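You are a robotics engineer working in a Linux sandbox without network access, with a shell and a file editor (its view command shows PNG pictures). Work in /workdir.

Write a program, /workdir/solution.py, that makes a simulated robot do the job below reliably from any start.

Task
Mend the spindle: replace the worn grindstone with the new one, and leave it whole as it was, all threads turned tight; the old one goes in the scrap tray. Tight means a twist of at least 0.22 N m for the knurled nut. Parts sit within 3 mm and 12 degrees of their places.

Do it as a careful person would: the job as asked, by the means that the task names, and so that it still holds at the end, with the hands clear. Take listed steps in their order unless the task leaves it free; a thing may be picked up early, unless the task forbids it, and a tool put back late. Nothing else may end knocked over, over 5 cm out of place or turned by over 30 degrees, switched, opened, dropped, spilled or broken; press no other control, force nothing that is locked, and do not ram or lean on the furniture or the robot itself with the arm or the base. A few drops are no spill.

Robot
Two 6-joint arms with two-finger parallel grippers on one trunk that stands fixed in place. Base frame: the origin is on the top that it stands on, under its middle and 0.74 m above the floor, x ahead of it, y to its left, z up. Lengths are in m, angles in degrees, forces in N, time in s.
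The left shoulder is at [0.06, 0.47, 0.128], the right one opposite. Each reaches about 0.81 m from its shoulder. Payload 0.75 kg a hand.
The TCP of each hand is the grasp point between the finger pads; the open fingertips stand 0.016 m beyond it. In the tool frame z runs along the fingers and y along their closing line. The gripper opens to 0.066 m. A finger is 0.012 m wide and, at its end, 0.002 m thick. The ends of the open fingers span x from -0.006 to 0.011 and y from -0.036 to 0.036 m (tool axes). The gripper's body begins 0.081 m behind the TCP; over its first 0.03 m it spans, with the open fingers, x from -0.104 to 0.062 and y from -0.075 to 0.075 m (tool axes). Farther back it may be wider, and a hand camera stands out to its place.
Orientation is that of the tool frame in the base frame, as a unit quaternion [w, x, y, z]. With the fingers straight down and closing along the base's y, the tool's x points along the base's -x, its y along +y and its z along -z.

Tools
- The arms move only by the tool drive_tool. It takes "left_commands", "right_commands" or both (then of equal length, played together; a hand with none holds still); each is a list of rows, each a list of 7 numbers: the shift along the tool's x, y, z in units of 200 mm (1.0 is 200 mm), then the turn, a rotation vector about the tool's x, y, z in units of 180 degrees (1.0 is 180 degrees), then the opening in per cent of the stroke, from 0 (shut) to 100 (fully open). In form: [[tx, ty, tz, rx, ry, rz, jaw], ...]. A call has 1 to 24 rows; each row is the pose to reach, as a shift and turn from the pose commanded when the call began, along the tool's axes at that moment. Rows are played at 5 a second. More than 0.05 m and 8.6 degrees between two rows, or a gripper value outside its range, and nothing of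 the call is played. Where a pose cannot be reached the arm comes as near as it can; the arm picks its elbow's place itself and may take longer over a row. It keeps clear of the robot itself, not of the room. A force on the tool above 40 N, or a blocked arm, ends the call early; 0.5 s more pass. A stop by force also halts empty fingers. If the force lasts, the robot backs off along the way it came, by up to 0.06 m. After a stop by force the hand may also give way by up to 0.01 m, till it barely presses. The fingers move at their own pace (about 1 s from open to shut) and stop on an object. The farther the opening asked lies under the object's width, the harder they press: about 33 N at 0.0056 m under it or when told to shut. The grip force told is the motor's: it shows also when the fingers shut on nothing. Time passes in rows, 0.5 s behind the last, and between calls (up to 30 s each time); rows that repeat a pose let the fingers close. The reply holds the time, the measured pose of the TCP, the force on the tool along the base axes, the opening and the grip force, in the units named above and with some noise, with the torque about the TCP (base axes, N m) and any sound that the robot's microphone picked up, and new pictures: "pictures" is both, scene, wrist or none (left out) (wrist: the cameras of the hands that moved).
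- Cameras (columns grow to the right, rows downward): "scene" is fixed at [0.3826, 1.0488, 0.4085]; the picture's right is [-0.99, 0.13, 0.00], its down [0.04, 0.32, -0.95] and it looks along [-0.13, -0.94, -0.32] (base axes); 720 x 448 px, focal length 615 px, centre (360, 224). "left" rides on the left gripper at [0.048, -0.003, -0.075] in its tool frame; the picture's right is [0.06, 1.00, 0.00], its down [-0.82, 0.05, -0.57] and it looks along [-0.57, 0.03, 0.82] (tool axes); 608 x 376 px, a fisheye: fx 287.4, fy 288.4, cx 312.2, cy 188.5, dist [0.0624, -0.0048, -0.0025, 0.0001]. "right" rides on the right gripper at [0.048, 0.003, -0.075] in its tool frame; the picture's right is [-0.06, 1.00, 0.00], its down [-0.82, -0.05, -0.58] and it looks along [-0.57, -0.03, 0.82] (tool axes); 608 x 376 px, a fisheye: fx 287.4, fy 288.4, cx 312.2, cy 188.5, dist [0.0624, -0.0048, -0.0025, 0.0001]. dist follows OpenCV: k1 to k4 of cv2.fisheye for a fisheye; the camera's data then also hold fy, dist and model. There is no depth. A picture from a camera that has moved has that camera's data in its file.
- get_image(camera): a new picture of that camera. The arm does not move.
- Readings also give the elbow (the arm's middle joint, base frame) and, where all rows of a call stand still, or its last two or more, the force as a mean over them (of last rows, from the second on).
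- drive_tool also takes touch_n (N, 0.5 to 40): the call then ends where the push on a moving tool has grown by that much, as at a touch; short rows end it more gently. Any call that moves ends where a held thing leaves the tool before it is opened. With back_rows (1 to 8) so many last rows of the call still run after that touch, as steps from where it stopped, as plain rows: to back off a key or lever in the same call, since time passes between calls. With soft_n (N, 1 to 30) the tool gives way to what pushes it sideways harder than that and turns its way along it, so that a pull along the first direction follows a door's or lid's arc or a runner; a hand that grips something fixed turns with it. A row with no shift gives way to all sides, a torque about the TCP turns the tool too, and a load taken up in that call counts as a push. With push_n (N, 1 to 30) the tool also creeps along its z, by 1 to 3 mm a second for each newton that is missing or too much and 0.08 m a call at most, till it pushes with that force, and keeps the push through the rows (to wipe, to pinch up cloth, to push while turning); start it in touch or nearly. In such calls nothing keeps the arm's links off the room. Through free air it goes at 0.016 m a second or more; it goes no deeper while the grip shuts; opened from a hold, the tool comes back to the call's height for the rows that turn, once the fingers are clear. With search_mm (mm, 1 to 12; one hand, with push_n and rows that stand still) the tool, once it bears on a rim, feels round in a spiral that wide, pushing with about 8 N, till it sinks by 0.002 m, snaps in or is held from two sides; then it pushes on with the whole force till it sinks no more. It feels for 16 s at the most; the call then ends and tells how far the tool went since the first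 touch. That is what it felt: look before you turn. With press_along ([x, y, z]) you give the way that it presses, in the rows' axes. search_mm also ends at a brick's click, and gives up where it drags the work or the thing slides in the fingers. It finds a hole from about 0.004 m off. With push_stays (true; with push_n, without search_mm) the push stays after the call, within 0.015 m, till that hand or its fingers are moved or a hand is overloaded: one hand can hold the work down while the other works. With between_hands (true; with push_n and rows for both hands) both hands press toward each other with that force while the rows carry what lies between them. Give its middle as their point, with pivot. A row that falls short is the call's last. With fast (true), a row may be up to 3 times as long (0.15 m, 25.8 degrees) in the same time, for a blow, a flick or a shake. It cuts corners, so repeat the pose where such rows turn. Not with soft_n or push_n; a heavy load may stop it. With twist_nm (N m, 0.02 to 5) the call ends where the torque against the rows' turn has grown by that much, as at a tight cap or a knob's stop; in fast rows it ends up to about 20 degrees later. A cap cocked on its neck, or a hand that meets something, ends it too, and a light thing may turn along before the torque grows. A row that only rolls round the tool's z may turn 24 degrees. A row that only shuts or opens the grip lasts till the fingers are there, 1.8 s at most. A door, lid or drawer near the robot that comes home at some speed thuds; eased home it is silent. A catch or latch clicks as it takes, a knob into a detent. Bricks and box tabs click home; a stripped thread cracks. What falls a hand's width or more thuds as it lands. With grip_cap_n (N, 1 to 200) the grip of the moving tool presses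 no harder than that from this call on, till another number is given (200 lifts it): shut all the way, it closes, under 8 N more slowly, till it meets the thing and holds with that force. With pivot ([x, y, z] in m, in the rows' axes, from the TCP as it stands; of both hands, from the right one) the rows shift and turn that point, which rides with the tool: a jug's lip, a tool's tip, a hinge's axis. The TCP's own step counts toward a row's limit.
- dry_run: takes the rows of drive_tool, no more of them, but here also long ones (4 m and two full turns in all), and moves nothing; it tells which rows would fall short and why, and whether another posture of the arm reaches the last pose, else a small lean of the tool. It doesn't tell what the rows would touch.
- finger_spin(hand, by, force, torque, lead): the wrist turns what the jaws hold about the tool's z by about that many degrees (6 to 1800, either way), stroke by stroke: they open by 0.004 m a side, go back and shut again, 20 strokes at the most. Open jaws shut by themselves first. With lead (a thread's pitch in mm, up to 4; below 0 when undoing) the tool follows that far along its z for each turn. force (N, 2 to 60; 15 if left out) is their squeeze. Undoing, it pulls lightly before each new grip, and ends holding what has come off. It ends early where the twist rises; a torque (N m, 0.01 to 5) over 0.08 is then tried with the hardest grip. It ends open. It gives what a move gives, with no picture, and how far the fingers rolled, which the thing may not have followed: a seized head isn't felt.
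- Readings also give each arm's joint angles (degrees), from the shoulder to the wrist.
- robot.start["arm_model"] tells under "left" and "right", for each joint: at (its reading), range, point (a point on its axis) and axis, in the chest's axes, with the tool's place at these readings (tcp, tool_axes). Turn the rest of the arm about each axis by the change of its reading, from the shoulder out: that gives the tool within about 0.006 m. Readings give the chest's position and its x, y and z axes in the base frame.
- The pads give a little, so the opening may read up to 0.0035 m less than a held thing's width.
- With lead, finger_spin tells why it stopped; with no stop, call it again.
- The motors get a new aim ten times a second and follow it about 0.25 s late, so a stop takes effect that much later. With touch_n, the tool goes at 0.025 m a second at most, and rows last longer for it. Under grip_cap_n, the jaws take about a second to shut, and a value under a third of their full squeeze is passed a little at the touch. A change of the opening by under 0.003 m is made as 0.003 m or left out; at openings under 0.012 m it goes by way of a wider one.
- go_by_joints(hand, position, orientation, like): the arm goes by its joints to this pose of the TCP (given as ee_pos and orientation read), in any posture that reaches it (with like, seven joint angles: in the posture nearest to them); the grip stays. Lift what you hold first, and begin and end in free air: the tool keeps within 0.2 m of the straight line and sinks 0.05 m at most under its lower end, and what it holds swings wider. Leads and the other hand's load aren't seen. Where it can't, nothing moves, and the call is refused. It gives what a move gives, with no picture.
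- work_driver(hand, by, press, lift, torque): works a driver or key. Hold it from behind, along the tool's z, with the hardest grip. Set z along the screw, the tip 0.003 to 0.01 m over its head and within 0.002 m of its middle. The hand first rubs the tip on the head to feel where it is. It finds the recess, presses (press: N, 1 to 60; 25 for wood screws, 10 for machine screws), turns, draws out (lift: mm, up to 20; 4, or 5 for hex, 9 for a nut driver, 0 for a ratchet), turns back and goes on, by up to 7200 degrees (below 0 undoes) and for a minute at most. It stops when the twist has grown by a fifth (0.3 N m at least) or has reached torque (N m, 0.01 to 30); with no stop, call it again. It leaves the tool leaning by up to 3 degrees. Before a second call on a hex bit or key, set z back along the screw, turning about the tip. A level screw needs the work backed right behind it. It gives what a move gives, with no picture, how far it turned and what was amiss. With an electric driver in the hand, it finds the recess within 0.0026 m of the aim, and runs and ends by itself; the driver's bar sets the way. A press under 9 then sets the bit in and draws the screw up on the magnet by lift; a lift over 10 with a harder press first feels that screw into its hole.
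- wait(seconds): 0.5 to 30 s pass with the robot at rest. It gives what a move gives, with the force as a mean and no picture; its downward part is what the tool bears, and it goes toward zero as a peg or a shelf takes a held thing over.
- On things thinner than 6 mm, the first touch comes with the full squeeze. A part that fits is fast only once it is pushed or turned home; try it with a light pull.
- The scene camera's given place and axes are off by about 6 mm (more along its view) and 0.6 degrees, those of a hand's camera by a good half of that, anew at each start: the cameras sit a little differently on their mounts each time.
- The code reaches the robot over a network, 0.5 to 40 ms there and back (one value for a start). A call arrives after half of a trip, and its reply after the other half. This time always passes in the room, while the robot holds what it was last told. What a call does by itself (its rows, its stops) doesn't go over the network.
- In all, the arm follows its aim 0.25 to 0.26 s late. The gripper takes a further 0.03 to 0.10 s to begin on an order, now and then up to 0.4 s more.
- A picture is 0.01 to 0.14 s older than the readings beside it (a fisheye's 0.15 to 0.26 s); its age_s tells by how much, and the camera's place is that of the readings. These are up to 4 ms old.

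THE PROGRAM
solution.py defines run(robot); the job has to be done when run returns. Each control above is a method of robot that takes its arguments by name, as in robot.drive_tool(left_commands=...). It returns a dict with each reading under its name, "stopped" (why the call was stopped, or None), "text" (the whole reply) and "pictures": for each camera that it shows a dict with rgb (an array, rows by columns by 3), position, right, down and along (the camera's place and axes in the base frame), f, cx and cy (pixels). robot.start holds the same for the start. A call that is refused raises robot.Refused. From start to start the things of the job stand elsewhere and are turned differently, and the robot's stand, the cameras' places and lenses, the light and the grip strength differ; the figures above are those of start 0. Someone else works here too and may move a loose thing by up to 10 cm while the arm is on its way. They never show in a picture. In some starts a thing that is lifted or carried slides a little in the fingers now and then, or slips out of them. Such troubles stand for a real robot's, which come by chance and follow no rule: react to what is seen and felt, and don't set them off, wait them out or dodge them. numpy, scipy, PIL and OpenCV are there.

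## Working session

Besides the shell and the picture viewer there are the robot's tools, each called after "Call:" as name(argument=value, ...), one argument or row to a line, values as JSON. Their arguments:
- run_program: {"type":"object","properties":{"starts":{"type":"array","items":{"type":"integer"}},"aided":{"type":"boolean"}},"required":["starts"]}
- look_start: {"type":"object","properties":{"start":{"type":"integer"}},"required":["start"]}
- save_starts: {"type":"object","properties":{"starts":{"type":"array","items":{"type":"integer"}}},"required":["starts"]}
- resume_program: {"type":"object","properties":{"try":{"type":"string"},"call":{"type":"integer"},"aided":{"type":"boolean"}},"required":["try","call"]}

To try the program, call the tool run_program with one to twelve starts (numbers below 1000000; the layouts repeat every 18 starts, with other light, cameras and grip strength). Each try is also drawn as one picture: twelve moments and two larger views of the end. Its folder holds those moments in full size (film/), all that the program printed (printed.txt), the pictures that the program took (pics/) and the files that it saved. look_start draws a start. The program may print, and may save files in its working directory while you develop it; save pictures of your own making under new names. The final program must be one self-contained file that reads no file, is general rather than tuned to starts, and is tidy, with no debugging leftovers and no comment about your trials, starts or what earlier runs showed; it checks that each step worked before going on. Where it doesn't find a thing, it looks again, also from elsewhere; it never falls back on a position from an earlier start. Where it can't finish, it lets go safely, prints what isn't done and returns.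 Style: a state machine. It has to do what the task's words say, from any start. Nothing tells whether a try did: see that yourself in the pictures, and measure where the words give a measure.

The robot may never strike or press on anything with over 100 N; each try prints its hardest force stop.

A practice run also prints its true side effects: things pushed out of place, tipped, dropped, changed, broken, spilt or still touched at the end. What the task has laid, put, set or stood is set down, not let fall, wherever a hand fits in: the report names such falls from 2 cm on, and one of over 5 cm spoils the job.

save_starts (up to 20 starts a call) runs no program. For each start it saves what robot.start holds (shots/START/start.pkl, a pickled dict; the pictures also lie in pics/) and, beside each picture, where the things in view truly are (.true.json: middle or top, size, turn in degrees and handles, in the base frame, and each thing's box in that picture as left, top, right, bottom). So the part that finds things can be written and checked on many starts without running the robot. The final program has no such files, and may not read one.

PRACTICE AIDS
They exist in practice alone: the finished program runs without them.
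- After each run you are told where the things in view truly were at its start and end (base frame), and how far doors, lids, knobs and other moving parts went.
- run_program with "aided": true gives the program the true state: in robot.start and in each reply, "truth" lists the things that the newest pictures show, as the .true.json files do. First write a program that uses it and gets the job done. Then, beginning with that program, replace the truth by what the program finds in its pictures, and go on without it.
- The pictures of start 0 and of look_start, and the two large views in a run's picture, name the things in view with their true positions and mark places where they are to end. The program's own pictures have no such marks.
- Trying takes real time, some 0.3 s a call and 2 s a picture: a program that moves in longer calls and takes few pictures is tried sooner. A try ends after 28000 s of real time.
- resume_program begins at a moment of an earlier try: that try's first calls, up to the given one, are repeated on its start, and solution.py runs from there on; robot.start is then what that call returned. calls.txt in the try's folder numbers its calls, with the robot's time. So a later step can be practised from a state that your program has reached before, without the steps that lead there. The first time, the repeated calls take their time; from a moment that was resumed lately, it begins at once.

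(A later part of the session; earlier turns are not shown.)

```bash
cd /workdir; cat dev/src/a_geometry.py dev/src/b_photo.py; cat dev/wrap.py dev/x5.py dev/lib.py dev/o.sh
```

```text
"""Change the grindstone of the spindle.

Guard, nut and flange are taken off and parked on the table, the worn stone goes into the
scrap tray, and the new stone, flange, nut and guard are fitted again.  Every move is aimed
with the hand cameras.  Lengths are in metres, joint angles in radians, other angles in
degrees, and poses are 4 x 4 matrices.
"""
from dataclasses import dataclass, field
from enum import Enum
from itertools import product

import cv2
import numpy as np
from scipy.signal import fftconvolve
from scipy.spatial.transform import Rotation


class Setback(Exception):
    """A step did not work out; it may be tried again."""


# ---------------------------------------------------------------------------------- geometry

UP = np.array([0.0, 0.0, 1.0])


def about(axis, radians):
    """Rotation matrices about a coordinate axis (0, 1 or 2), for any array of angles."""
    i, j = (axis + 1) % 3, (axis + 2) % 3
    matrix = np.zeros(np.shape(radians) + (3, 3))
    matrix[..., axis, axis] = 1
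    matrix[..., i, i] = matrix[..., j, j] = np.cos(radians)
    matrix[..., j, i] = np.sin(radians)
    matrix[..., i, j] = -np.sin(radians)
    return matrix


def frame(rotation, position):
    shape = np.broadcast_shapes(np.shape(rotation)[:-2], np.shape(position)[:-1])
    pose = np.zeros(shape + (4, 4))
    pose[..., :3, :3], pose[..., :3, 3], pose[..., 3, 3] = rotation, position, 1
    return pose


def upright(position, yaw=0.0):
    return frame(about(2, np.radians(yaw)), position)


def tipped(position, yaw, tilt):
    """A pose whose z axis leans by `tilt` toward the heading `yaw`."""
    return frame(about(2, np.radians(yaw)) @ about(1, np.radians(tilt)), position)


def tilt_of(pose):
    return np.degrees(np.arccos(np.clip(pose[..., 2, 2], -1, 1)))


def lean_of(tool):
    """Degrees by which a hand leans about its closing line."""
    return np.degrees(np.arctan2(tool[..., 2, 0], -tool[..., 2, 2]))


def inverse(pose):
    return np.linalg.inv(pose)


def apply(pose, points):
    return points @ np.swapaxes(pose[..., :3, :3], -1, -2) + pose[..., None, :3, 3]


def raised(pose, height):
    return upright(np.multiply.outer(height, UP)) @ pose


def nudge(step):
    """The pose of a small step: a rotation vector, then a shift."""
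    return frame(Rotation.from_rotvec(step[..., :3]).as_matrix(), step[..., 3:])


def step_of(pose):
    return np.r_[Rotation.from_matrix(pose[:3, :3]).as_rotvec(), pose[:3, 3]]


def spread(degrees, metres):
    """Covariance of a step, from its standard deviations."""
    return np.diag(np.r_[np.radians(degrees) * np.ones(3), metres * np.ones(3)] ** 2)


def distance(a, b):
    """Distance on the table's plane."""
    a, b = np.asarray(a), np.asarray(b)
    return np.hypot(a[..., 0] - b[..., 0], a[..., 1] - b[..., 1])


def wrapped(degrees):
    return (degrees + 180) % 360 - 180


def grid(xs, ys, z=0.0):
    """Points of a level grid, indexed [y, x]."""
    x, y = np.meshgrid(xs, ys)
    return np.dstack([x, y, np.full(x.shape, z)])


def span(half, step):
    count = int(round(half / step))
    return np.arange(-count, count + 1) * step


def heading(vector):
    return np.degrees(np.arctan2(vector[..., 1], vector[..., 0]))


def angle_between(a, b):
    """Degrees by which the orientations of poses differ."""
    trace = (a[..., :3, :3] * b[..., :3, :3]).sum(axis=(-1, -2))
    return np.degrees(np.arccos(np.clip((trace - 1) / 2, -1, 1)))


def hand_pose(point, yaw, lean, at=np.zeros(3)):
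    """Tool pose with the fingers down and the place `at` of the tool frame at `point`.

    The hand leans about its closing line, the wrist moving toward the heading `yaw`."""
    return tipped(point, yaw, np.add(lean, 180)) @ upright(-np.asarray(at))


# -------------------------------------------------------------------------------- kinematics

UPPER_ARM, FOREARM, WRIST_TO_TCP = np.hypot(0.06, 0.3), 0.3, 0.2
ELBOW_BEND = np.arctan2(0.06, 0.3)


def elbow_of(shoulder, q):
    link = about(2, q[..., 0]) @ about(1, q[..., 1] + ELBOW_BEND)
    return shoulder + UPPER_ARM * link[..., 2]


def pose_of(shoulder, q):
    forearm = about(2, q[..., 0]) @ about(1, q[..., 1] + q[..., 2])
    tool = forearm @ about(2, q[..., 3]) @ about(1, q[..., 4]) @ about(2, q[..., 5])
    wrist = elbow_of(shoulder, q) + FOREARM * forearm[..., 2]
    return frame(tool, wrist + WRIST_TO_TCP * tool[..., 2])


def joints_of(shoulder, pose):
    """Elbow-up joint angles for tool poses; the arm is stretched where they are too far."""
    x, y, z = np.moveaxis(pose[..., :3, 3] - WRIST_TO_TCP * pose[..., :3, 2] - shoulder, -1, 0)
    cosine = (x * x + y * y + z * z - UPPER_ARM ** 2 - FOREARM ** 2) / (2 * UPPER_ARM * FOREARM)
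    elbow = np.arccos(np.clip(cosine, -1, 1))
    swing = np.arctan2(y, x)
    tip = np.arctan2(np.hypot(x, y), z) - np.arctan2(FOREARM * np.sin(elbow),
                                                     UPPER_ARM + FOREARM * np.cos(elbow))
    w = np.swapaxes(about(2, swing) @ about(1, tip + elbow), -1, -2) @ pose[..., :3, :3]
    return np.stack([swing, tip - ELBOW_BEND, elbow + ELBOW_BEND,
                     np.arctan2(w[..., 1, 2], w[..., 0, 2]),
                     np.arccos(np.clip(w[..., 2, 2], -1, 1)),
                     np.arctan2(w[..., 2, 1], -w[..., 2, 0])], axis=-1)


# ---------------------------------------------------------------------------------- pictures

def camera_pose(picture):
    u, _, v = np.linalg.svd(np.array([picture['right'], picture['down'], picture['along']]).T)
    return frame(u @ v, np.array(picture['position']))


def blur(image, sigma):
    return cv2.GaussianBlur(image.astype(np.float32), (0, 0), sigma)


def slopes(image):
    return (cv2.Sobel(image, cv2.CV_32F, 1, 0, scale=1 / 8),
            cv2.Sobel(image, cv2.CV_32F, 0, 1, scale=1 / 8))


def sample(image, pixels, border=cv2.BORDER_REPLICATE):
    """Interpolated values of an image at an array of pixel positions."""
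    flat = pixels.reshape(len(pixels), -1, 2).astype(np.float32)
    values = cv2.remap(image, flat, None, cv2.INTER_LINEAR, borderMode=border)
    return values.reshape(pixels.shape[:-1] + image.shape[2:])


def morphed(image, operation, size):
    disc = cv2.getStructuringElement(cv2.MORPH_ELLIPSE, (size, size))
    return cv2.morphologyEx(image, operation, disc)


def colour_share(rgb, colour):
    """How clearly pixels have a colour, from 0 to 1."""
    r, g, b = np.moveaxis(rgb, -1, 0)
    excess = {'red': r - np.maximum(g, b) - np.maximum(g - b, 0),
              'pink': 2.7 * (r - g - np.maximum(g - b, 0)),
              'yellow': np.minimum(r, g) - b - 0.3 * abs(r - g),
              'blue': 0.88 * b - r}[colour]
    return np.clip((excess / (rgb.max(axis=-1) + 15) - 0.1) / 0.15, 0, 1).astype(np.float32)


def camera_tint(picture):
    """The colour cast of a hand camera, from the grey fingers in its lower corners."""
    colour = picture['rgb'][-46:-6, np.r_[10:110, -110:-10]].mean(axis=(0, 1)) + 1
    return colour / colour.max()


class Photo:
    """A hand camera's picture, with the camera's pose and the pixels the fingers leave free."""

    def __init__(self, picture, pose, tint=1.0):
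        self.pose = pose
        self.focus = np.array([picture['f'], picture['fy']])
        self.middle = np.array([picture['cx'], picture['cy']])
        self.bend = np.r_[picture['dist'][::-1], 1]
        self.rgb = blur(np.minimum(picture['rgb'] / tint, 255), 0.8)
        self.slopes = slopes(blur(self.rgb, 1))
        self.free = np.zeros(self.rgb.shape[:2], np.float32)
        self.free[4:-4, 4:-4] = 1
        grey = self.rgb.mean(axis=2)
        slope = np.linalg.norm(np.dstack(slopes(self.rgb)), axis=2)
        self.grain = 1 + 1.5 * float(np.percentile(slope[grey >= np.median(grey)], 35))

    def pixels(self, points):
        x, y, z = np.tensordot(self.pose[:3, :3].T, points - self.pose[:3, 3], (1, -1))
        radius = np.sqrt(x * x + y * y) + 1e-12
        angle = np.minimum(np.arctan2(radius, z), 1.5)
        scale = angle * np.polyval(self.bend, angle * angle) / radius
        return np.stack([x * scale, y * scale], axis=-1) * self.focus + self.middle

    def shows(self, pixels):
        return sample(self.free, pixels, cv2.BORDER_CONSTANT) > 0.5

    def eye(self, pose):
        """The camera's place in the frame of a pose."""
        return (inverse(pose) @ self.pose)[..., :3, 3]

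    def pixel_size(self, point):
        return np.linalg.norm(point - self.pose[:3, 3]) / self.focus[0]


# An outline is an array of edge points: position, direction of the edge, and contrast
# (1 where the thing is known to be darker than what lies around it, else 0).

def circle(radius, z, count=48, centre=(0, 0), contrast=0):
    angle = np.linspace(0, 2 * np.pi, count, endpoint=False)
    c, s, one = np.cos(angle), np.sin(angle), np.ones(count)
    return np.c_[centre[0] + radius * c, centre[1] + radius * s, z * one, -s, c, 0 * one,
                 contrast * one]


def segment(start, end, count, contrast=0):
    way = np.subtract(end, start)
    points = start + np.outer((np.arange(count) + 0.5) / count, way)
    return np.c_[points, np.tile(np.r_[way / np.linalg.norm(way), contrast], (count, 1))]


def project(photo, outline, pose):
    """Pixel positions of an outline and its outward normals in the picture."""
    pixels = photo.pixels(apply(pose, outline[:, :3]))
    along = photo.pixels(apply(pose, outline[:, :3] + 1e-4 * outline[:, 3:6])) - pixels
    along /= np.linalg.norm(along, axis=1, keepdims=True)
    return pixels, np.c_[-along[:, 1], along[:, 0]]


def edge_strength(change, contrast):
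    """Strength of colour changes across edges (axes: edge point, trial, colour)."""
    signed = np.maximum(change.sum(axis=-1), 0) / np.sqrt(3)
    return np.where(contrast[:, None] > 0, signed, np.linalg.norm(change, axis=-1))


def best_shift(photo, pixels, normals, contrast, reach):
    """The shift in pixels that lays the most outline points on edges."""
    shifts = grid(span(reach, 1), span(reach, 1))[..., :2].reshape(-1, 2)
    across, down = (sample(slope, pixels[:, None] + shifts) for slope in photo.slopes)
    change = across * normals[:, None, :1] + down * normals[:, None, 1:]
    askew = np.linalg.norm(across * normals[:, None, 1:] - down * normals[:, None, :1], axis=-1)
    strength = edge_strength(change, contrast)
    score = (strength / (strength + 2 * askew + 2 * photo.grain)).mean(axis=0)
    return shifts[np.argmax(score * (1 - 0.1 * (shifts ** 2).sum(axis=1) / reach ** 2))]


def nearest_edges(photo, pixels, normals, contrast, reach):
    """For each outline point: how far along its normal an edge lies, and how clear it is."""
    steps = span(reach + 1, 0.5)
    line = pixels[:, None] + steps[:, None] * normals[:, None]
    aside = 1.2 * normals[:, None, ::-1] * [1, -1]
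    profile = sum(sample(photo.rgb, line + k * aside) for k in (-1, 0, 1)) / 3
    strength = edge_strength((profile[:, 3:] - profile[:, :-3]) / 1.5, contrast)
    steps = steps[:-3] + 0.75
    left, mid, right = strength[:, :-2], strength[:, 1:-1], strength[:, 2:]
    peaks = mid * (mid >= left) * (mid >= right)
    pick = np.arange(len(pixels)), np.argmax(peaks * np.exp(-(steps[1:-1] / reach) ** 2), axis=1)
    a, b, c = left[pick], mid[pick], right[pick]
    offset = steps[1:-1][pick[1]] + 0.25 * np.clip((c - a) / (2 * b - a - c + 1e-6), -1, 1)
    return offset, np.clip(peaks[pick] / photo.grain - 0.7, 0, 1.5) / 1.5


@dataclass
class Fit:
    pose: np.ndarray
    step: np.ndarray
    cov: np.ndarray
    match: np.ndarray
    shown: np.ndarray

    def quality(self, which=slice(None)):
        return self.match[which].sum() / max(self.shown[which].sum(), 8)


def align(photo, outline, pose, cov, search=0, pieces=1, start=np.zeros(6)):
    """Move `pose` by a step of prior covariance `cov` till the outline lies on edges.

    With `search`, each of the outline's `pieces` is first sought within so many pixels."""
    step, prior, contrast = start, np.linalg.inv(cov), outline[:, 6]
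    posterior = cov

    def linearised():
        at = photo.pixels(apply(pose @ nudge(step + 1e-5 * np.eye(7, 6, -1)), outline[:, :3]))
        return at[0], np.moveaxis(at[1:] - at[0], 0, -1) / 1e-5

    def solve(targets, normals, weight, slack):
        nonlocal step, posterior
        for _ in range(4):
            pixels, jacobian = linearised()
            miss = ((targets - pixels) * normals).sum(axis=1)
            rows = np.einsum('ni,nij->nj', normals, jacobian)
            trust = weight / (1 + (miss / slack) ** 2)
            posterior = np.linalg.inv(prior + rows.T @ (trust[:, None] * rows))
            step = step + posterior @ (rows.T @ (trust * miss) - prior @ step)
        return miss

    if search:
        pixels, normals = project(photo, outline, pose @ nudge(step))
        shown = photo.shows(pixels)
        for piece in np.array_split(np.arange(len(outline)), pieces):
            used = piece[shown[piece]]
            if len(used):
                pixels[piece] += best_shift(photo, pixels[used], normals[used], contrast[used],
                                            search)
        solve(pixels, normals, shown / 4, 50)
    for reach in (5, 3.5, 2.5, 2):
        pixels, normals = project(photo, outline, pose @ nudge(step))
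        shown = photo.shows(pixels)
        offset, clarity = nearest_edges(photo, pixels, normals, contrast, reach)
        miss = solve(pixels + offset[:, None] * normals, normals, clarity * shown, reach / 3)
    return Fit(pose @ nudge(step), step, posterior, clarity * shown * (abs(miss) < 1), shown)


# ---- dev wrapper
import pickle as _pk, sys as _sys, traceback as _tb, builtins as _bi, time as _time
np.set_printoptions(precision=4, suppress=True, linewidth=170)
RESUME = None
_out = open('out.txt', 'w'); _LOG = []; _DEPTH = [0]; _NP = [0]
def print(*a):
    line = ' '.join(str(x) for x in a)
    _out.write(f'{SPY.n:4d} {SPY.t:6.1f} ' + ' ' * _DEPTH[0] + line + '\n'); _out.flush()
    if line.startswith(('Trouble', 'Not done')): _bi.print(SPY.n, line)
class _Spy:
    def __init__(s, robot):
        s._r = robot; s.start = robot.start; s.Refused = robot.Refused; s.n = 0; s.t = 0; s.truth = {}; s.seen = {}; s.pic = 0
        s.note(robot.start)
    def note(s, r):
        s.t = r.get('t', s.t)
        if r.get('pictures'): s.pic = s.n
        for t in r.get('truth', []):
            if 'centre' in t: s.truth[t['name']] = t; s.seen[t['name']] = s.pic
    def __getattr__(s, name):
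        def call(**kw):
            t0 = _time.time(); r = getattr(s._r, name)(**kw); s.n += 1; s.note(r); r['real'] = _time.time() - t0
            f = _sys._getframe(1); st = []
            while f is not None:
                if f.f_code.co_name != 'traced': st.append(f.f_code.co_name)
                f = f.f_back
            _LOG.append((s.n, name, st[:8], kw, dict(r)))
            if r.get('stopped') or r.get('heard'): print('** stopped:', r.get('stopped'), 'heard:', r.get('heard'))
            return r
        return call
_NAMES = {'worn stone': 'worn grindstone', 'new stone': 'new grindstone', 'flange': 'clamp flange', 'nut': 'knurled nut', 'guard': 'wheel guard'}
def _mm(v): return '(' + ','.join(f'{1000 * x:.1f}' for x in v) + ')'
def _err(part, foot):
    t = SPY.truth.get(_NAMES[part.name])
    if not t: return ''
    c = np.array(t['centre']); c[2] = t['foot_top_z'][0]
    return f" err{_mm(foot - c)} tilt {t.get('tilt')} yaw {t.get('yaw')}" + ('' if SPY.seen[_NAMES[part.name]] == SPY.pic else ' stale')
def _mid(part):
    t = SPY.truth.get(_NAMES[part.name])
    return f" true {_mm(t['centre'])} tilt {t.get('tilt')}" if t else ''
def _desc(p): return f"{_mm(p[:3, 3])} y{heading(-p[:3, 0]):.0f}/l{np.degrees(np.arcsin(p[2, 0])):.0f}"
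def _short(a):
    if isinstance(a, Part): return a.name
    if isinstance(a, Arm): return a.side
    if isinstance(a, np.ndarray) and a.shape == (4, 4): return _desc(a) if a[2, 2] < 0 else f'{_mm(a[:3, 3])}@{heading(a[:3, 0]):.0f}'
    if isinstance(a, np.ndarray) and a.shape == (3,): return _mm(a)
    if isinstance(a, (float, np.floating)): return f'{a:.4g}'
    if isinstance(a, list): return '[..]'
    if isinstance(a, tuple): return '(' + ', '.join(_short(x) for x in a) + ')'
    if isinstance(a, (str, int, bool, np.bool_, np.integer, State)) or a is None: return str(a)
    return '.'
def _trace(owner, name, after=None, enter=True):
    if (name not in globals()) if owner is None else not hasattr(owner, name): return
    fn = globals()[name] if owner is None else getattr(owner, name)
    def traced(*a, **k):
        shown = ' '.join(_short(x) for x in a if not isinstance(x, Job))
        if enter: print(name, shown)
        if _DEPTH[0] == 0 and owner is Job: _snap(a[0], name)
        _DEPTH[0] += 1
        try: r = fn(*a, **k)
        finally: _DEPTH[0] -= 1
        if after or not enter or r is not None: print(('= ' if enter else name + ' ' + shown + ' = ') + _short(r), after(r, *a, **k) if after else '')
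        return r
    if owner is None: globals()[name] = traced
    else: setattr(owner, name, traced)
class _Pk(_pk.Pickler):
    def persistent_id(s, o):
        if o is SPY: return 'robot'
        if isinstance(o, Photo): return 'none'
        if isinstance(o, dict) and 'rgb' in o: return 'none'
        if isinstance(o, type) and o.__name__ in globals() and globals()[o.__name__] is o: return 'g:' + o.__name__
class _Un(_pk.Unpickler):
    def persistent_load(s, i): return SPY if i == 'robot' else None if i == 'none' else globals()[i[2:]]
def _snap(job, name):
    with open(f'snap_{SPY.n}_{name}.pkl', 'wb') as f: _Pk(f).dump(job)
def _install():
    for s in State:
        _trace(Job, s.name.lower())
    for n in 'recover leave look_at seek examine face_guard take bring fit_on slide_on lay_in_tray park set_down check_tray unscrew'.split(): _trace(Job, n)
    _trace(Job, 'take_hold', lambda r, j, arm, part, *a: f"w {arm.read('width')} hold {_mm(arm.hold[:3, 3])}")
    _trace(Job, 'spot', lambda r, j, ph, part, *a, **k: _mm(part.foot) + _err(part, part.foot), False)
    _trace(Job, 'track', lambda r, j, ph, part, *a, **k: _mm(part.foot) + (_err(part, part.foot) if part.tumble is None else f' tilt {tilt_of(part.pose):.0f} to {heading(part.pose[:3, 2]):.0f} mid {_mm(part.middle)}' + _mid(part)), False)
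    _trace(Job, 'check_hold', lambda r, j, arm, part, *a, **k: 'hold ' + _mm(arm.hold[:3, 3]) + f" w {arm.read('width')} tip {np.degrees(np.arccos(min(1, (arm.pose() @ arm.hold)[2, 2]))):.1f}" + _err(part, (arm.pose() @ arm.hold)[:3, 3]), False)
    _trace(Job, 'let_go', None, False); _trace(Part, 'put', lambda r, part, pose: f'tilt {tilt_of(pose):.0f} to {heading(pose[:3, 2]):.0f} mid {_mm(part.middle)}' + _mid(part), False)
    _trace(Job, 'choose_grip', None, False); _trace(Job, 'choose_spot', None, False)
    _trace(Job, 'find_shaftx', lambda r, j, *a: 'off ' + _mm(r - j.room.spindle[:3, 3] - SHAFT_TOP * UP))
    _trace(Arm, 'press', lambda r, arm, pose, *a: 'miss ' + _mm((arm.pose() - pose)[:3, 3]) + f' F {[c[4]["left_wrist_force" if arm.side == "left" else "right_wrist_force"][2] for c in _LOG[-8:] if "t" in c[4]]}', False)
    _trace(Arm, 'wring', None, False); _trace(Arm, 'drag', lambda r, arm, *a: f"F {arm.read('wrist_force')} w {arm.read('width')} true {_mid(arm.load)}", False); _trace(Arm, 'comes_up', lambda r, arm, *a: f'F {[c[4][arm.side + "_wrist_force"][2] for c in _LOG[-5:] if "t" in c[4]]}', False)
    _trace(None, 'find_tray', lambda r, *a: 'true ' + _mm(SPY.truth['scrap tray']['centre']) if 'scrap tray' in SPY.truth else '', False); _trace(Arm, 'feel_for_hole', lambda r, arm: _desc(arm.pose()), False)
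    _trace(Job, 'choose_stroke', lambda r, j: f'{j.worker.side} gauged {[a.side for a in j.gauged]} stroke {j.stroke} lean {j.nut_lean} ' + f' spindle {_short(j.room.spindle)}' + _err(j.guard, j.guard.foot) + f' tray {_short(j.room.tray)} leaflet {_short(j.room.leaflet and j.room.leaflet.pose)} spots {len(j.room.spots)} offs {np.round(np.degrees(j.arms[0].offsets), 2)} offs_r {np.round(np.degrees(j.arms[1].offsets), 2)}', False)
    _trace(Job, 'turn_nut', lambda r, j, *a, **k: f'foot {_mm(j.nut.foot)} F {j.worker.read("wrist_force")} w {j.worker.read("width")}' + _err(j.nut, j.nut.foot), False)
    _trace(Arm, 'settle', lambda r, arm, pose: 'miss ' + _mm((arm.pose() - pose)[:3, 3]) + f' {angle_between(arm.pose(), pose):.1f}deg', False)
    _trace(Arm, 'lower', lambda r, arm, pose, *a, **k: 'miss ' + _mm((arm.pose() - pose)[:3, 3]) + f' F {arm.read("wrist_force")}', False)
    _trace(Room, 'travel', lambda r, room, arm, pose, *a, **k: 'miss ' + _mm((arm.pose() - pose)[:3, 3]), False)
    _trace(Calibration, 'learn', None, False)
    _trace(None, 'fit_part', None, False)
    _trace(None, 'find_lying', lambda r, photos, part, *a: ' '.join(f'[t{tilt_of(p):.0f} {_mm(p[:3, 3])} q{q:.2f} w{w:.0f}]' for p, q, w in r[:3]), False)
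_run = run
def run(robot):
    global SPY
    SPY = _Spy(robot); _pk.dump(dict(robot.start), open('start.pkl', 'wb')); _install(); t0 = _time.time()
    try:
        if RESUME:
            job = _Un(open(RESUME, 'rb')).load(); _, n, name = RESUME.split('/')[-1][:-4].split('_', 2); SPY.n = int(n)
            if isinstance(job.room.leaflet, np.ndarray): job.room.place_leaflet(job.room.leaflet)
            job.setbacks = dict.fromkeys(State, 0); job.state = State[name.upper()]; job.run()
        else: _run(SPY)
    except BaseException:
        print(_tb.format_exc()); _bi.print(_tb.format_exc()[-600:])
    finally:
        _pk.dump(_LOG, open('log.pkl', 'wb'))
        _bi.print('calls', SPY.n, 't', SPY.t, 'real', round(_time.time() - t0), 'from', _time.strftime('%H:%M:%S', _time.gmtime(t0)), 'cpu', round(_time.process_time()))


_plain_run = run
def run(robot):
    """the real flow, with drops injected while parts are carried"""
    rng = np.random.default_rng(int(robot.start['left_ee_pos'][0] * 1e4) + int(robot.start['right_ee_pos'][1] * -1e4))
    plain = Arm.drive
    todo = {name: int(rng.integers(0, 2)) for name in rng.choice(DROPS, 2, replace=False, p=[.3, .25, .25, .1, .1]).tolist()}
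    def drive(arm, aims, **o):
        if arm.load and arm.load.name in todo and len(aims) > 8 and not arm.load.tumbled and _sys._getframe(2).f_code.co_name == 'travel':
            poses = pose_of(arm.shoulder, np.asarray(aims)); z = (poses @ arm.hold)[:, 2, 3]
            ks = np.nonzero(z[:-2] > 0.06)[0]
            if len(ks):
                todo[arm.load.name] -= 1
                if todo[arm.load.name] < 0:
                    del todo[arm.load.name]; k = rng.choice(ks)
                    _bi.print(SPY.n, 'INJECT', arm.load.name); print('INJECT', arm.load.name)
                    if k > 8: plain(arm, aims[:k - 6]); poses = poses[k - 6:]; k = 6
                    poses = poses[:k + 3]; base = inverse(pose_of(arm.shoulder, arm.aim))
                    steps = np.array([step_of(base @ p) for p in poses])
                    jaw = np.where(np.arange(len(steps)) >= k, min(100, 100 * (arm.load.width + 0.004) / FULL_OPENING), 0)
                    arm.reading = robot.drive_tool(**{arm.side + '_commands': np.c_[steps[:, 3:] / .2, steps[:, :3] / np.pi, jaw].tolist()})
                    arm.aim = joints_of(arm.shoulder, poses[-1]) if not arm.reading['stopped'] else arm.read_joints()
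                    raise Setback('injected drop')
        return plain(arm, aims, **o)
    Arm.drive = drive
    _plain_run(robot)
DROPS = ('guard', 'nut', 'flange', 'new stone', 'worn stone')
"""dev helper: load the modules in dev/src into one namespace"""
import glob,sys,pickle,json,os
sys.path.insert(0,'/workdir/dev')
for _f in sorted(glob.glob('/workdir/dev/src/*.py')): exec(compile(open(_f).read(),_f,'exec'))
np.set_printoptions(precision=4, suppress=True, linewidth=170)
def show(im,name='/workdir/view/m.png'): cv2.imwrite(name,np.clip(im,0,255).astype(np.uint8)[:,:,::-1])
def tile(ims,cols):
    h=max(i.shape[0] for i in ims); w=max(i.shape[1] for i in ims)
    M=np.zeros((h*((len(ims)+cols-1)//cols),w*cols,3),np.uint8)
    for k,i in enumerate(ims): M[(k//cols)*h:(k//cols)*h+i.shape[0],(k%cols)*w:(k%cols)*w+i.shape[1]]=np.clip(i,0,255)
    return M
def read_pose(r,side):
    q=r[side+'_orientation']; return frame(Rotation.from_quat([q[1],q[2],q[3],q[0]]).as_matrix(),np.array(r[side+'_ee_pos']))
def survey_runs():
    return dict(sorted({int(r.split('start')[1]):r for r in glob.glob('/workdir/runs/009_start*')+glob.glob('/workdir/runs/010_start*')}.items()))
def logpics(run):
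    out={}; last=None
    for tag,p,R,r in pickle.load(open(run+'/log.pkl','rb')):
        if 't' in r: last=r
        for c,d in r.get('pictures',{}).items(): out[tag if c!='scene' else tag+'_scene']=(d,last,r)
    return out
def overlay(photo,outline,pose,match=None,s=3,pad=12):
    im=cv2.resize(np.clip(photo.rgb,0,255).astype(np.uint8),None,fx=s,fy=s,interpolation=cv2.INTER_CUBIC)
    uv=photo.pixels(apply(pose,outline[:,:3]))
    for k,u in enumerate(uv): cv2.circle(im,(int(round((u[0]+.5)*s-.5)),int(round((u[1]+.5)*s-.5))),1,(0,255,0) if match is None or match[k]>.3 else (255,0,255),-1)
    a=np.clip(uv.min(0)-pad,0,[600,370]).astype(int)*s; b=np.clip(uv.max(0)+pad,8,[608,376]).astype(int)*s
    return im[a[1]:b[1],a[0]:b[0]]
class Fake:
    def __init__(s,start): s.start=start
def load(run):
    run=glob.glob(f'/workdir/runs/{run}*')[0]; return {n:(name,st,kw,r) for n,name,st,kw,r in pickle.load(open(run+'/log.pkl','rb'))}
def pic(L,n): return next(iter(L[n][3]['pictures'].values()))
def steps(L,a,b,side='left'):
    for n in range(a,b+1):
        name,st,kw,r=L[n]
        if name!='drive_tool': print(n,name); continue
        rows=np.array(kw.get(side+'_commands',[[0]*7]))
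        print(n,st[2] if len(st)>2 else '',len(rows),'cmd',np.round(rows[-1,:3]*200,1),'pos',np.round(np.array(r[side+'_ee_pos'])*1e3,1),'F',r[side+'_wrist_force'],'T',r[side+'_ft_torque'],'w',r[side+'_width'],r['stopped'] or '')
_NAMES = {'worn stone': 'worn grindstone', 'new stone': 'new grindstone', 'flange': 'clamp flange', 'nut': 'knurled nut', 'guard': 'wheel guard'}
class Run:
    """a logged run: job from a snapshot, photos by call number"""
    def __init__(s,run,snap='guard_off'):
        s.dir=glob.glob(f'/workdir/runs/{run}*')[0]; s.L=load(run); s.job=s.snap(snap); s.name=run
        s.lines=[l for l in open(s.dir+'/out.txt') if l[:4].strip().isdigit()]
    def snap(s,name):
        class U(pickle.Unpickler):
            def persistent_load(u,i): return None if i in('robot','none') else globals()[i[2:]]
        fs=sorted(glob.glob(f'{s.dir}/snap_*{name}.pkl'),key=lambda f:int(f.split('snap_')[1].split('_')[0]))
        job=U(open(fs[0],'rb')).load(); st=pickle.load(open(s.dir+'/start.pkl','rb'))
        for a in job.arms: a.tint=camera_tint(st['pictures'][a.side])
        if isinstance(job.room.leaflet,np.ndarray): job.room.place_leaflet(job.room.leaflet)
        return job
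    def arm(s,n):
        side=s.L[n][2]['camera']; arm=s.job.arms[side=='right']; k=n
        while side+'_width' not in s.L[k][3]: k-=1
        arm.reading=s.L[k][3]; return arm
    def P(s,n): return s.arm(n).photo_of(pic(s.L,n))
    def truth(s,n,name):
        for k in (n+1,n):
            for t in s.L.get(k,[0,0,0,{}])[3].get('truth',[]):
                if t['name']==_NAMES.get(name,name) and 'centre' in t: return t
    def calls(s,word):
        return [(int(l.split()[0]),l) for l in s.lines if l.split()[2:3]==[word]]
def vec(text,k=0):
    import re
    return np.array(eval(re.findall(r'\(-?[\d.]+,-?[\d.]+,-?[\d.]+\)',text)[k]))/1e3
def shots(): return pickle.load(open('/workdir/dev/tumbled.pkl','rb'))
def shot_photo(s):
    ph=Photo(s['picture'],s['pose'],s['tint']); ph.free=s['free'].astype(np.float32); return ph
def crop(ph,c,half,size=200,im=None):
    uv=ph.pixels(np.array(c)); h=half/np.linalg.norm(c-ph.pose[:3,3])*287; k=size/2/h
    M=np.float32([[k,0,size/2-k*uv[0]],[0,k,size/2-k*uv[1]]])
    return np.ascontiguousarray(np.clip(cv2.warpAffine(ph.rgb if im is None else im,M,(size,size),flags=cv2.INTER_CUBIC),0,255).astype(np.uint8)),M
#!/bin/bash
# compact trace: o.sh 036_start109 from to
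awk -v a=${2:-0} -v b=${3:-99999} '$1>=a && $1<=b' /workdir/runs/$1*/out.txt | grep -vE "fit_part|find_tray|learn |travel \.|^ *[0-9]+ +[0-9.]+ += \. *$|look_at|find_lying" | sed -E 's/^ *([0-9]+) +[0-9.]+ +/\1 /' | cut -c1-${4:-150}
```

```bash
cd /workdir; grep -n "new_in" runs/041_start137*/out.txt | head; ls runs/041_start137*/snap*; cat dev/t_plan.py
```

```text
288: 298  392.2 new_in 
346: 352  451.4 new_in 
355: 354  456.7 new_in 
runs/041_start137/snap_0_survey.pkl
runs/041_start137/snap_173_flange_off.pkl
runs/041_start137/snap_195_recover.pkl
runs/041_start137/snap_197_flange_off.pkl
runs/041_start137/snap_21_gauge.pkl
runs/041_start137/snap_245_worn_out.pkl
runs/041_start137/snap_262_recover.pkl
runs/041_start137/snap_264_worn_out.pkl
runs/041_start137/snap_28_guard_off.pkl
runs/041_start137/snap_298_new_in.pkl
runs/041_start137/snap_351_recover.pkl
runs/041_start137/snap_352_new_in.pkl
runs/041_start137/snap_352_recover.pkl
runs/041_start137/snap_354_new_in.pkl
runs/041_start137/snap_414_flange_on.pkl
runs/041_start137/snap_452_nut_on.pkl
runs/041_start137/snap_483_nut_down.pkl
runs/041_start137/snap_557_nut_tight.pkl
runs/041_start137/snap_567_guard_on.pkl
runs/041_start137/snap_589_recover.pkl
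runs/041_start137/snap_58_nut_off.pkl
runs/041_start137/snap_591_guard_on.pkl
runs/041_start137/snap_672_check.pkl
runs/041_start137/snap_678_leave.pkl
"""offline planning check with true layouts"""
from lib import *
from t_cal import Fake
import time
def layout(s):
    T={}
    for f in glob.glob(f'/workdir/shots/{s}/pics/*.true.json'):
        for t in json.load(open(f))['things']:
            if 'centre' in t: T[t['name']]=t
    D=pickle.load(open('/tmp/surv.pkl','rb'))
    if s in D: T={**D[s][2],**T}
    return T
def setup(s):
    T=layout(s); j=Job(Fake(s)); r=j.room; P=lambda n: upright(np.r_[T[n]['centre'][:2],0],T[n]['yaw'])
    r.spindle=P('wheel guard'); r.tray=P('scrap tray'); r.place_leaflet(P('leaflet') if 'leaflet' in T else upright([.43,.02,0],-135))
    for p in j.parts[:4]: p.foot=r.spindle[:3,3]+p.seat*UP
    j.guard.yaw=T['wheel guard']['yaw']; j.new.foot=P('new grindstone')[:3,3]; j.new.place='table'
    pts=grid(np.arange(0,.6,.02),span(.5,.02)).reshape(-1,3); loc=apply(inverse(r.spindle),pts)
    r.spots=pts[(loc[:,1]>-.3)&(loc[:,1]<.45)]
    j.worker=min(j.arms,key=lambda a:distance(a.shoulder,j.guard.foot)); return j
def desc(p): return f"{heading(-p[:3,0]):.0f}/{np.degrees(np.arcsin(p[2,0])):.0f}"
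def take(j,p,goal):
    if p is j.nut and p.place=='spindle': arm,g=j.worker,p.grip(p.foot,j.stroke[1],j.nut_lean)
    else: arm,g=j.choose_grip(p,goal)
    if p is not j.guard and p.tumble is None: p.yaw=heading(-g[:3,0])
    h=j.new if p is j.worn else p
    if h.home is None: h.home,h.stance=p.pose,g
    arm.hold=inverse(g)@p.pose; arm.load=p; p.place='hand'; return arm,f'{arm.side[0]}{desc(g)}'
def park(j,arm,goal):
    P=j.choose_spot(arm,goal); p=arm.load; p.put(P); p.place='table'; arm.load=None
    return f'>({P[0,3]:.2f},{P[1,3]:.2f})'
if __name__=='__main__':
  for s in map(int,sys.argv[1:]) if sys.argv[1:] else range(18):
    j=setup(s); t0=time.time(); j.choose_stroke(); h=[a for a in j.arms if a is not j.worker][0]
    j.room.ground=LEAFLET_TOP-.01; hc=j.look_costs(h,j.guard.foot+.05*UP,25,h.sign*110)[1].min(); j.room.ground=0; j.gauged=[j.worker]+[h]*int(hc<=5)
    o=f'{s:2d} h{hc:.1f} stroke {j.stroke[0]}..{j.stroke[1]}/{j.nut_lean}'
    try:
        for p in (j.guard,j.nut,j.flange):
            a,d=take(j,p,'table'); o+=f' {p.name[0].upper()}:{d}'+park(j,a,'spindle')
        for p,goal in ((j.worn,'tray'),(j.new,'spindle'),(j.flange,'spindle'),(j.nut,'spindle'),(j.guard,'spindle')):
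            o+=f' {p.name[:3]}:'
            for k in range(3):
                a,d=take(j,p,goal); o+=d
                if goal=='tray':
                    foot=j.room.tray[:3,3]+.004*UP; c=j.room.handling_cost(a,p,upright(foot,YAWS)@inverse(a.hold),foot).min(); x=f'/{j.look_costs(a,foot)[1].min():.1f}'
                else:
                    homes=p.home[None] if p is j.guard else upright(j.room.seat(p),YAWS); foot=j.room.seat(p)
                    cs=j.fitting_costs(a,p,homes@inverse(a.hold)); c=cs.min(); R=(homes[np.argmin(cs)]@inverse(a.hold))[:3,:3]
                    x=''
                if c<=p.relay_cost+1: o+=f'[{c:.1f}{x}]'; p.place=goal; p.foot=foot; a.load=None; break
                o+=park(j,a,goal); p.relays+=1
    except Setback as e: o+=' !!'+str(e)
    print(o,f'{time.time()-t0:.1f}s')
```

```bash
cd /workdir; dev/o.sh 041_start137 298 414 170
```

```text
298 spot . worn stone (384.6,327.7,8.6) 0.12 = True (385.1,327.2,8.1) err(-2.9,0.2,4.1) tilt 0 yaw -122.0
298 new_in 
298 bring new stone spindle
298 take new stone spindle
298 choose_grip new stone spindle = (right, (52.4,-131.7,21.5) y-20/l35) 
298 take_hold right new stone (52.4,-131.7,21.5) y-20/l35
301 spot . new stone (46.8,-129.6,0.0) 0.12 = True (31.8,-115.5,0.5) err(2.8,-1.5,0.5) tilt 0 yaw -49.0
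301 = False w 0.0661 hold (0.0,0.0,0.0)
301 choose_grip new stone spindle = (right, (37.5,-117.6,21.4) y-20/l40) 
301 take_hold right new stone (37.5,-117.6,21.4) y-20/l40
303 spot . new stone (31.8,-115.5,0.5) 0.12 = True (32.0,-115.6,1.4) err(3.0,-1.6,1.4) tilt 0 yaw -49.0
309 settle right (37.6,-117.6,46.2) y-20/l40 = None miss (0.1,0.6,1.1) 0.1deg
310 spot . new stone (32.0,-115.6,1.4) 0.03 = True (32.0,-115.9,1.0) err(3.0,-1.9,1.0) tilt 0 yaw -49.0
316 lower right (37.6,-118.0,21.8) y-20/l40 5 = False miss (0.5,-0.2,1.0) F [1.4, 0.5, 2.7]
318 check_hold right new stone = . hold (-8.0,0.1,19.8) w 0.0566 tip 1.5 err(2.9,-1.7,2.4) tilt 0 yaw -49.0
318 = True w 0.0566 hold (-8.0,0.1,19.8)
319 = right 
319 fit_on right
319 = False 
319 park right spindle
319 choose_spot right spindle = (140.0,-60.0,0.0)@-80 
321 check_hold right new stone = . hold (-9.1,-0.1,19.5) w 0.0566 tip 0.6 err(3.8,-4.2,2.8) tilt 1 yaw -110.0
321 set_down right (140.0,-60.0,0.0)@-80
330 lower right (141.2,-64.8,2.9) y-81/l38 5 = True miss (1.4,1.9,20.2) F [0.4, 1.5, 3.7]
330 put new stone (141.4,-58.0,2.3)@-80 = None tilt 1 to -123 mid (141.4,-58.0,14.8) true (137.0,-54.0,13.0) tilt 0
332 let_go right table = None 
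332 take new stone spindle
332 choose_grip new stone spindle = (right, (143.1,-62.5,25.2) y-70/l20) 
332 take_hold right new stone (143.1,-62.5,25.2) y-70/l20
335 spot . new stone (141.4,-58.0,2.3) 0.12 = True (141.0,-57.6,1.4) err(4.0,-3.6,1.4) tilt 0 yaw -110.0
341 settle right (142.7,-62.2,48.3) y-70/l20 = None miss (-0.4,-0.1,2.2) 0.1deg
342 spot . new stone (141.0,-57.6,1.4) 0.03 = True (141.3,-57.8,2.1) err(4.3,-3.8,2.1) tilt 0 yaw -110.0
348 lower right (142.9,-62.4,25.0) y-70/l20 5 = False miss (0.1,0.1,1.0) F [0.7, 0.4, 2.0]
350 check_hold right new stone = . hold (-3.1,-0.2,22.2) w 0.0571 tip 0.9 err(4.5,-3.2,3.7) tilt 0 yaw -110.0
350 = True w 0.0571 hold (-3.1,-0.2,22.2)
351 = right 
351 fit_on right
351 = False 
351 park right spindle
351 Trouble while trying to fit the new stone: there is no place to set the new stone down
351 recover 
352 ** stopped: stopped in row 1 (right hand): the held thing left the tool; the commanded pose is now the measured one heard: None
352 Trouble: the right arm did not get there: stopped in row 1 (right hand): the held thing left the tool; the commanded pose is now the measured one
352 new_in 
352 bring new stone spindle
352 take new stone spindle
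352 = right 
352 fit_on right
352 = False 
352 park right spindle
352 Trouble while trying to fit the new stone: there is no place to set the new stone down
352 recover 
354 new_in 
354 seek new stone
357 examine new stone (136.7,-58.7,13.4)
361 put new stone (136.9,-55.3,0.5)@-90 = None tilt 1 to -179 mid (136.9,-55.3,13.0) true (135.0,-55.0,13.0) tilt 0
361 = True 
361 bring new stone spindle
361 take new stone spindle
361 choose_grip new stone spindle = (left, (140.0,-51.5,23.4) y50/l20) 
361 take_hold left new stone (140.0,-51.5,23.4) y50/l20
364 spot . new stone (136.9,-55.3,0.5) 0.12 = True (134.6,-52.5,4.5) err(-0.4,2.5,4.5) tilt 0 yaw -106.0
370 settle left (137.7,-48.8,51.4) y50/l20 = None miss (0.0,0.8,-2.2) 0.4deg
371 spot . new stone (134.6,-52.5,4.5) 0.03 = True (133.6,-52.9,4.4) err(-1.4,2.1,4.4) tilt 0 yaw -106.0
379 lower left (136.7,-49.2,27.3) y50/l20 5 = False miss (-0.8,0.8,-0.7) F [-0.5, 2.5, 2.0]
381 check_hold left new stone = . hold (-2.7,0.9,20.3) w 0.0574 tip 1.1 err(-1.3,3.6,5.3) tilt 0 yaw -106.0
381 = True w 0.0574 hold (-2.7,0.9,20.3)
382 = left 
382 fit_on left
385 check_hold left new stone = . hold (-2.9,0.5,20.0) w 0.0574 tip 0.7 err(-0.3,2.8,5.5) tilt 2 yaw 164.0
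385 slide_on left (178.6,105.6,85.1) y-40/l21
394 settle left (178.6,105.6,140.6) y-40/l21 = None miss (0.6,0.6,0.7) 0.3deg
411 lower left (178.6,105.6,73.1) y-40/l21 5 = True miss (0.8,-0.2,12.5) F [3.4, -5.0, 6.3]
411 = True 
411 = True 
411 = left 
411 put new stone (176.3,108.4,65.8)@-40 = None tilt 0 to 100 mid (176.3,108.4,78.3) true (177.0,106.0,74.0) tilt 1
413 let_go left spindle = None 
414 track . new stone = True (175.8,107.8,67.8) err(-0.2,1.8,6.8) tilt 0 yaw 164.0
414 flange_on 
414 bring flange spindle
414 take flange spindle
414 choose_grip flange spindle = (left, (266.0,395.7,23.6) y-30/l5) 
414 take_hold left flange (266.0,395.7,23.6) y-30/l5
```

```bash
cd /workdir/dev; ls /tmp/surv.pkl; time python3 t_plan.py
```

```text
/tmp/surv.pkl
 0 h3.6 stroke 160..440/0 G:l-60/-0>(0.24,0.36) N:l80/-0>(0.38,0.24) F:l-60/-0>(0.54,0.32) wor:l-60/5[0.1/2.4] new:l-0/5[0.0] fla:l-10/-0[0.0] nut:l50/-0[0.0] gua:l-0/-0[0.0] 1.1s
 1 h3.8 stroke 150..430/0 G:l-70/-0>(0.36,0.18) N:l70/-0>(0.22,0.32) F:l-70/-0>(0.26,0.42) wor:l-70/5[0.1/2.5] new:l-160/5[0.0] fla:l-20/-0[0.0] nut:l-0/-0[0.0] gua:l-0/-0[0.0] 0.6s
 2 h3.6 stroke 160..440/0 G:l-60/-0>(0.24,0.36) N:l80/-0>(0.38,0.22) F:l-60/-0>(0.38,0.14) wor:l-60/5[0.1/2.4] new:l20/5[0.0] fla:l70/-0[0.0] nut:l40/-0[0.0] gua:l-0/-0[0.0] 1.1s
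 3 h3.6 stroke -70..40/20 G:r-10/15>(0.28,-0.14) N:r40/20>(0.28,0.04) F:r-10/15>(0.28,-0.32) wor:r10/15[0.5/2.4] new:l-60/-0>(0.38,0.02)r-180/15[0.0] fla:r20/15[0.0] nut:r-30/20[0.0] gua:r10/15[0.0] 6.9s
 4 h3.8 stroke -60..90/10 G:l-10/10>(0.32,0.04) N:l90/10>(0.26,0.22) F:l-10/10>(0.36,0.22) wor:l-10/10>(0.18,-0.04)r-40/5[0.1/2.4] new:l-30/10[0.0] fla:l-40/10[0.0] nut:l-10/10[0.0] gua:l50/10[0.0] 4.2s
 5 h3.6 stroke 160..440/0 G:l-60/-0>(0.24,0.36) N:l80/-0>(0.38,0.16) F:l-60/-0>(0.30,0.06) wor:l-60/5[0.1/2.4] new:l-0/15[4.9] fla:l-150/-0[0.0] nut:l-30/-0[0.0] gua:l-0/-0[0.0] 0.7s
 6 h3.8 stroke -60..90/10 G:l-10/10>(0.32,0.04) N:l90/10>(0.10,0.24) F:l-10/10>(0.26,0.22) wor:l-10/10>(0.18,-0.04)r-40/5[0.1/2.4] new:l-40/10[0.0] fla:l-10/10[0.0] nut:l10/10[0.0] gua:l50/10[0.0] 4.3s
 7 h3.6 stroke 160..440/0 G:l-60/-0>(0.24,0.36) N:l80/-0>(0.38,0.24) F:l-60/-0>(0.52,0.28) wor:l-60/5[0.1/2.4] new:l40/25>(0.34,0.50)l-10/5[0.0] fla:l-0/-0[0.0] nut:l40/-0[0.0] gua:l-0/-0[0.0] 2.8s
 8 h3.6 stroke 160..440/0 G:l-60/-0>(0.24,0.36) N:l80/-0>(0.40,0.26) F:l-60/-0>(0.50,0.24) wor:l-60/5[0.1/2.4] new:l-0/25>(0.34,0.50)l-10/5[0.0] fla:l-40/-0[0.0] nut:l40/-0[0.0] gua:l-0/-0[0.0] 2.8s
 9 h3.8 stroke -60..90/10 G:l-10/10>(0.32,0.04) N:l90/10>(0.14,0.24) F:l-10/10>(0.26,0.20) wor:l-10/10>(0.18,-0.04)r-40/5[0.1/2.4] new:l-40/10[0.0] fla:l-0/10[0.0] nut:l-0/10[0.0] gua:l50/10[0.0] 4.3s
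10 h3.6 stroke 160..440/0 G:l-60/-0>(0.24,0.36) N:l80/-0>(0.38,0.22) F:l-60/-0>(0.44,0.26) wor:l-60/5[0.1/2.4] new:l30/15[4.9] fla:l50/-0[0.0] nut:l40/-0[0.0] gua:l-0/-0[0.0] 1.1s
11 h3.6 stroke 150..430/0 G:l-50/5>(0.12,0.28) N:l70/-0>(0.30,0.18) F:l-50/5>(0.28,0.38) wor:l-50/5[0.1/2.4] new:r-20/40>(0.14,-0.06)l50/20[11.1] fla:l-40/5[0.0] nut:l-50/-0[0.0] gua:l-0/5[0.0] 4.8s
12 h3.6 stroke 160..440/0 G:l-60/-0>(0.24,0.36) N:l80/-0>(0.24,0.02) F:l-60/-0>(0.38,0.26) wor:l-60/5[0.1/2.4] new:l-0/15[4.9] fla:l70/-0[0.0] nut:l-110/-0[0.0] gua:l-0/-0[0.0] 0.7s
13 h3.4 stroke -90..80/10 G:r-10/5>(0.20,-0.22) N:r80/10>(0.32,-0.04) F:r-10/5>(0.40,-0.10) wor:r10/10[0.2/2.4] new:l-70/-0>(0.30,0.06)r-80/10[0.0] fla:r70/5[0.0] nut:r30/10[0.0] gua:r-0/5[0.0] 1.2s
14 h3.6 stroke 160..440/0 G:l-60/-0>(0.24,0.36) N:l80/-0>(0.38,0.22) F:l-60/-0>(0.20,0.04) wor:l-60/5[0.1/2.4] new:r-60/30>(0.12,0.10)l20/10[1.2] fla:l-120/-0[0.0] nut:l40/-0[0.0] gua:l-0/-0[0.0] 4.3s
15 h3.8 stroke -60..90/10 G:l-10/10>(0.30,0.20) N:l90/10>(0.26,0.02) F:l-10/10>(0.20,-0.06) wor:l-10/10>(0.36,0.02)r-140/5[0.1/2.4] new:l-20/10[0.0] fla:l10/10[0.0] nut:l-0/10[0.0] gua:l-0/10[0.0] 0.8s
16 h3.6 stroke 160..440/0 G:l-60/-0>(0.24,0.36) N:l80/-0>(0.38,0.26) F:l-60/-0>(0.20,0.04) wor:l-60/5[0.1/2.4] new:l20/30>(0.36,0.50)l-0/5[0.0] fla:l-120/-0[0.0] nut:l50/-0[0.0] gua:l-0/-0[0.0] 3.6s
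17 h3.1 stroke -80..200/0 G:r60/-0>(0.42,-0.16) N:r-160/-0>(0.44,-0.50) F:r60/-0>(0.54,-0.42) wor:r60/5[0.4/2.4] new:l10/30>(0.18,0.02)r-60/5[0.0] fla:r-20/-0[0.0] nut:r-10/-0[0.0] gua:r-0/-0[0.0] 8.7s
real	1m4.356s
user	0m56.481s
sys	0m7.760s
```

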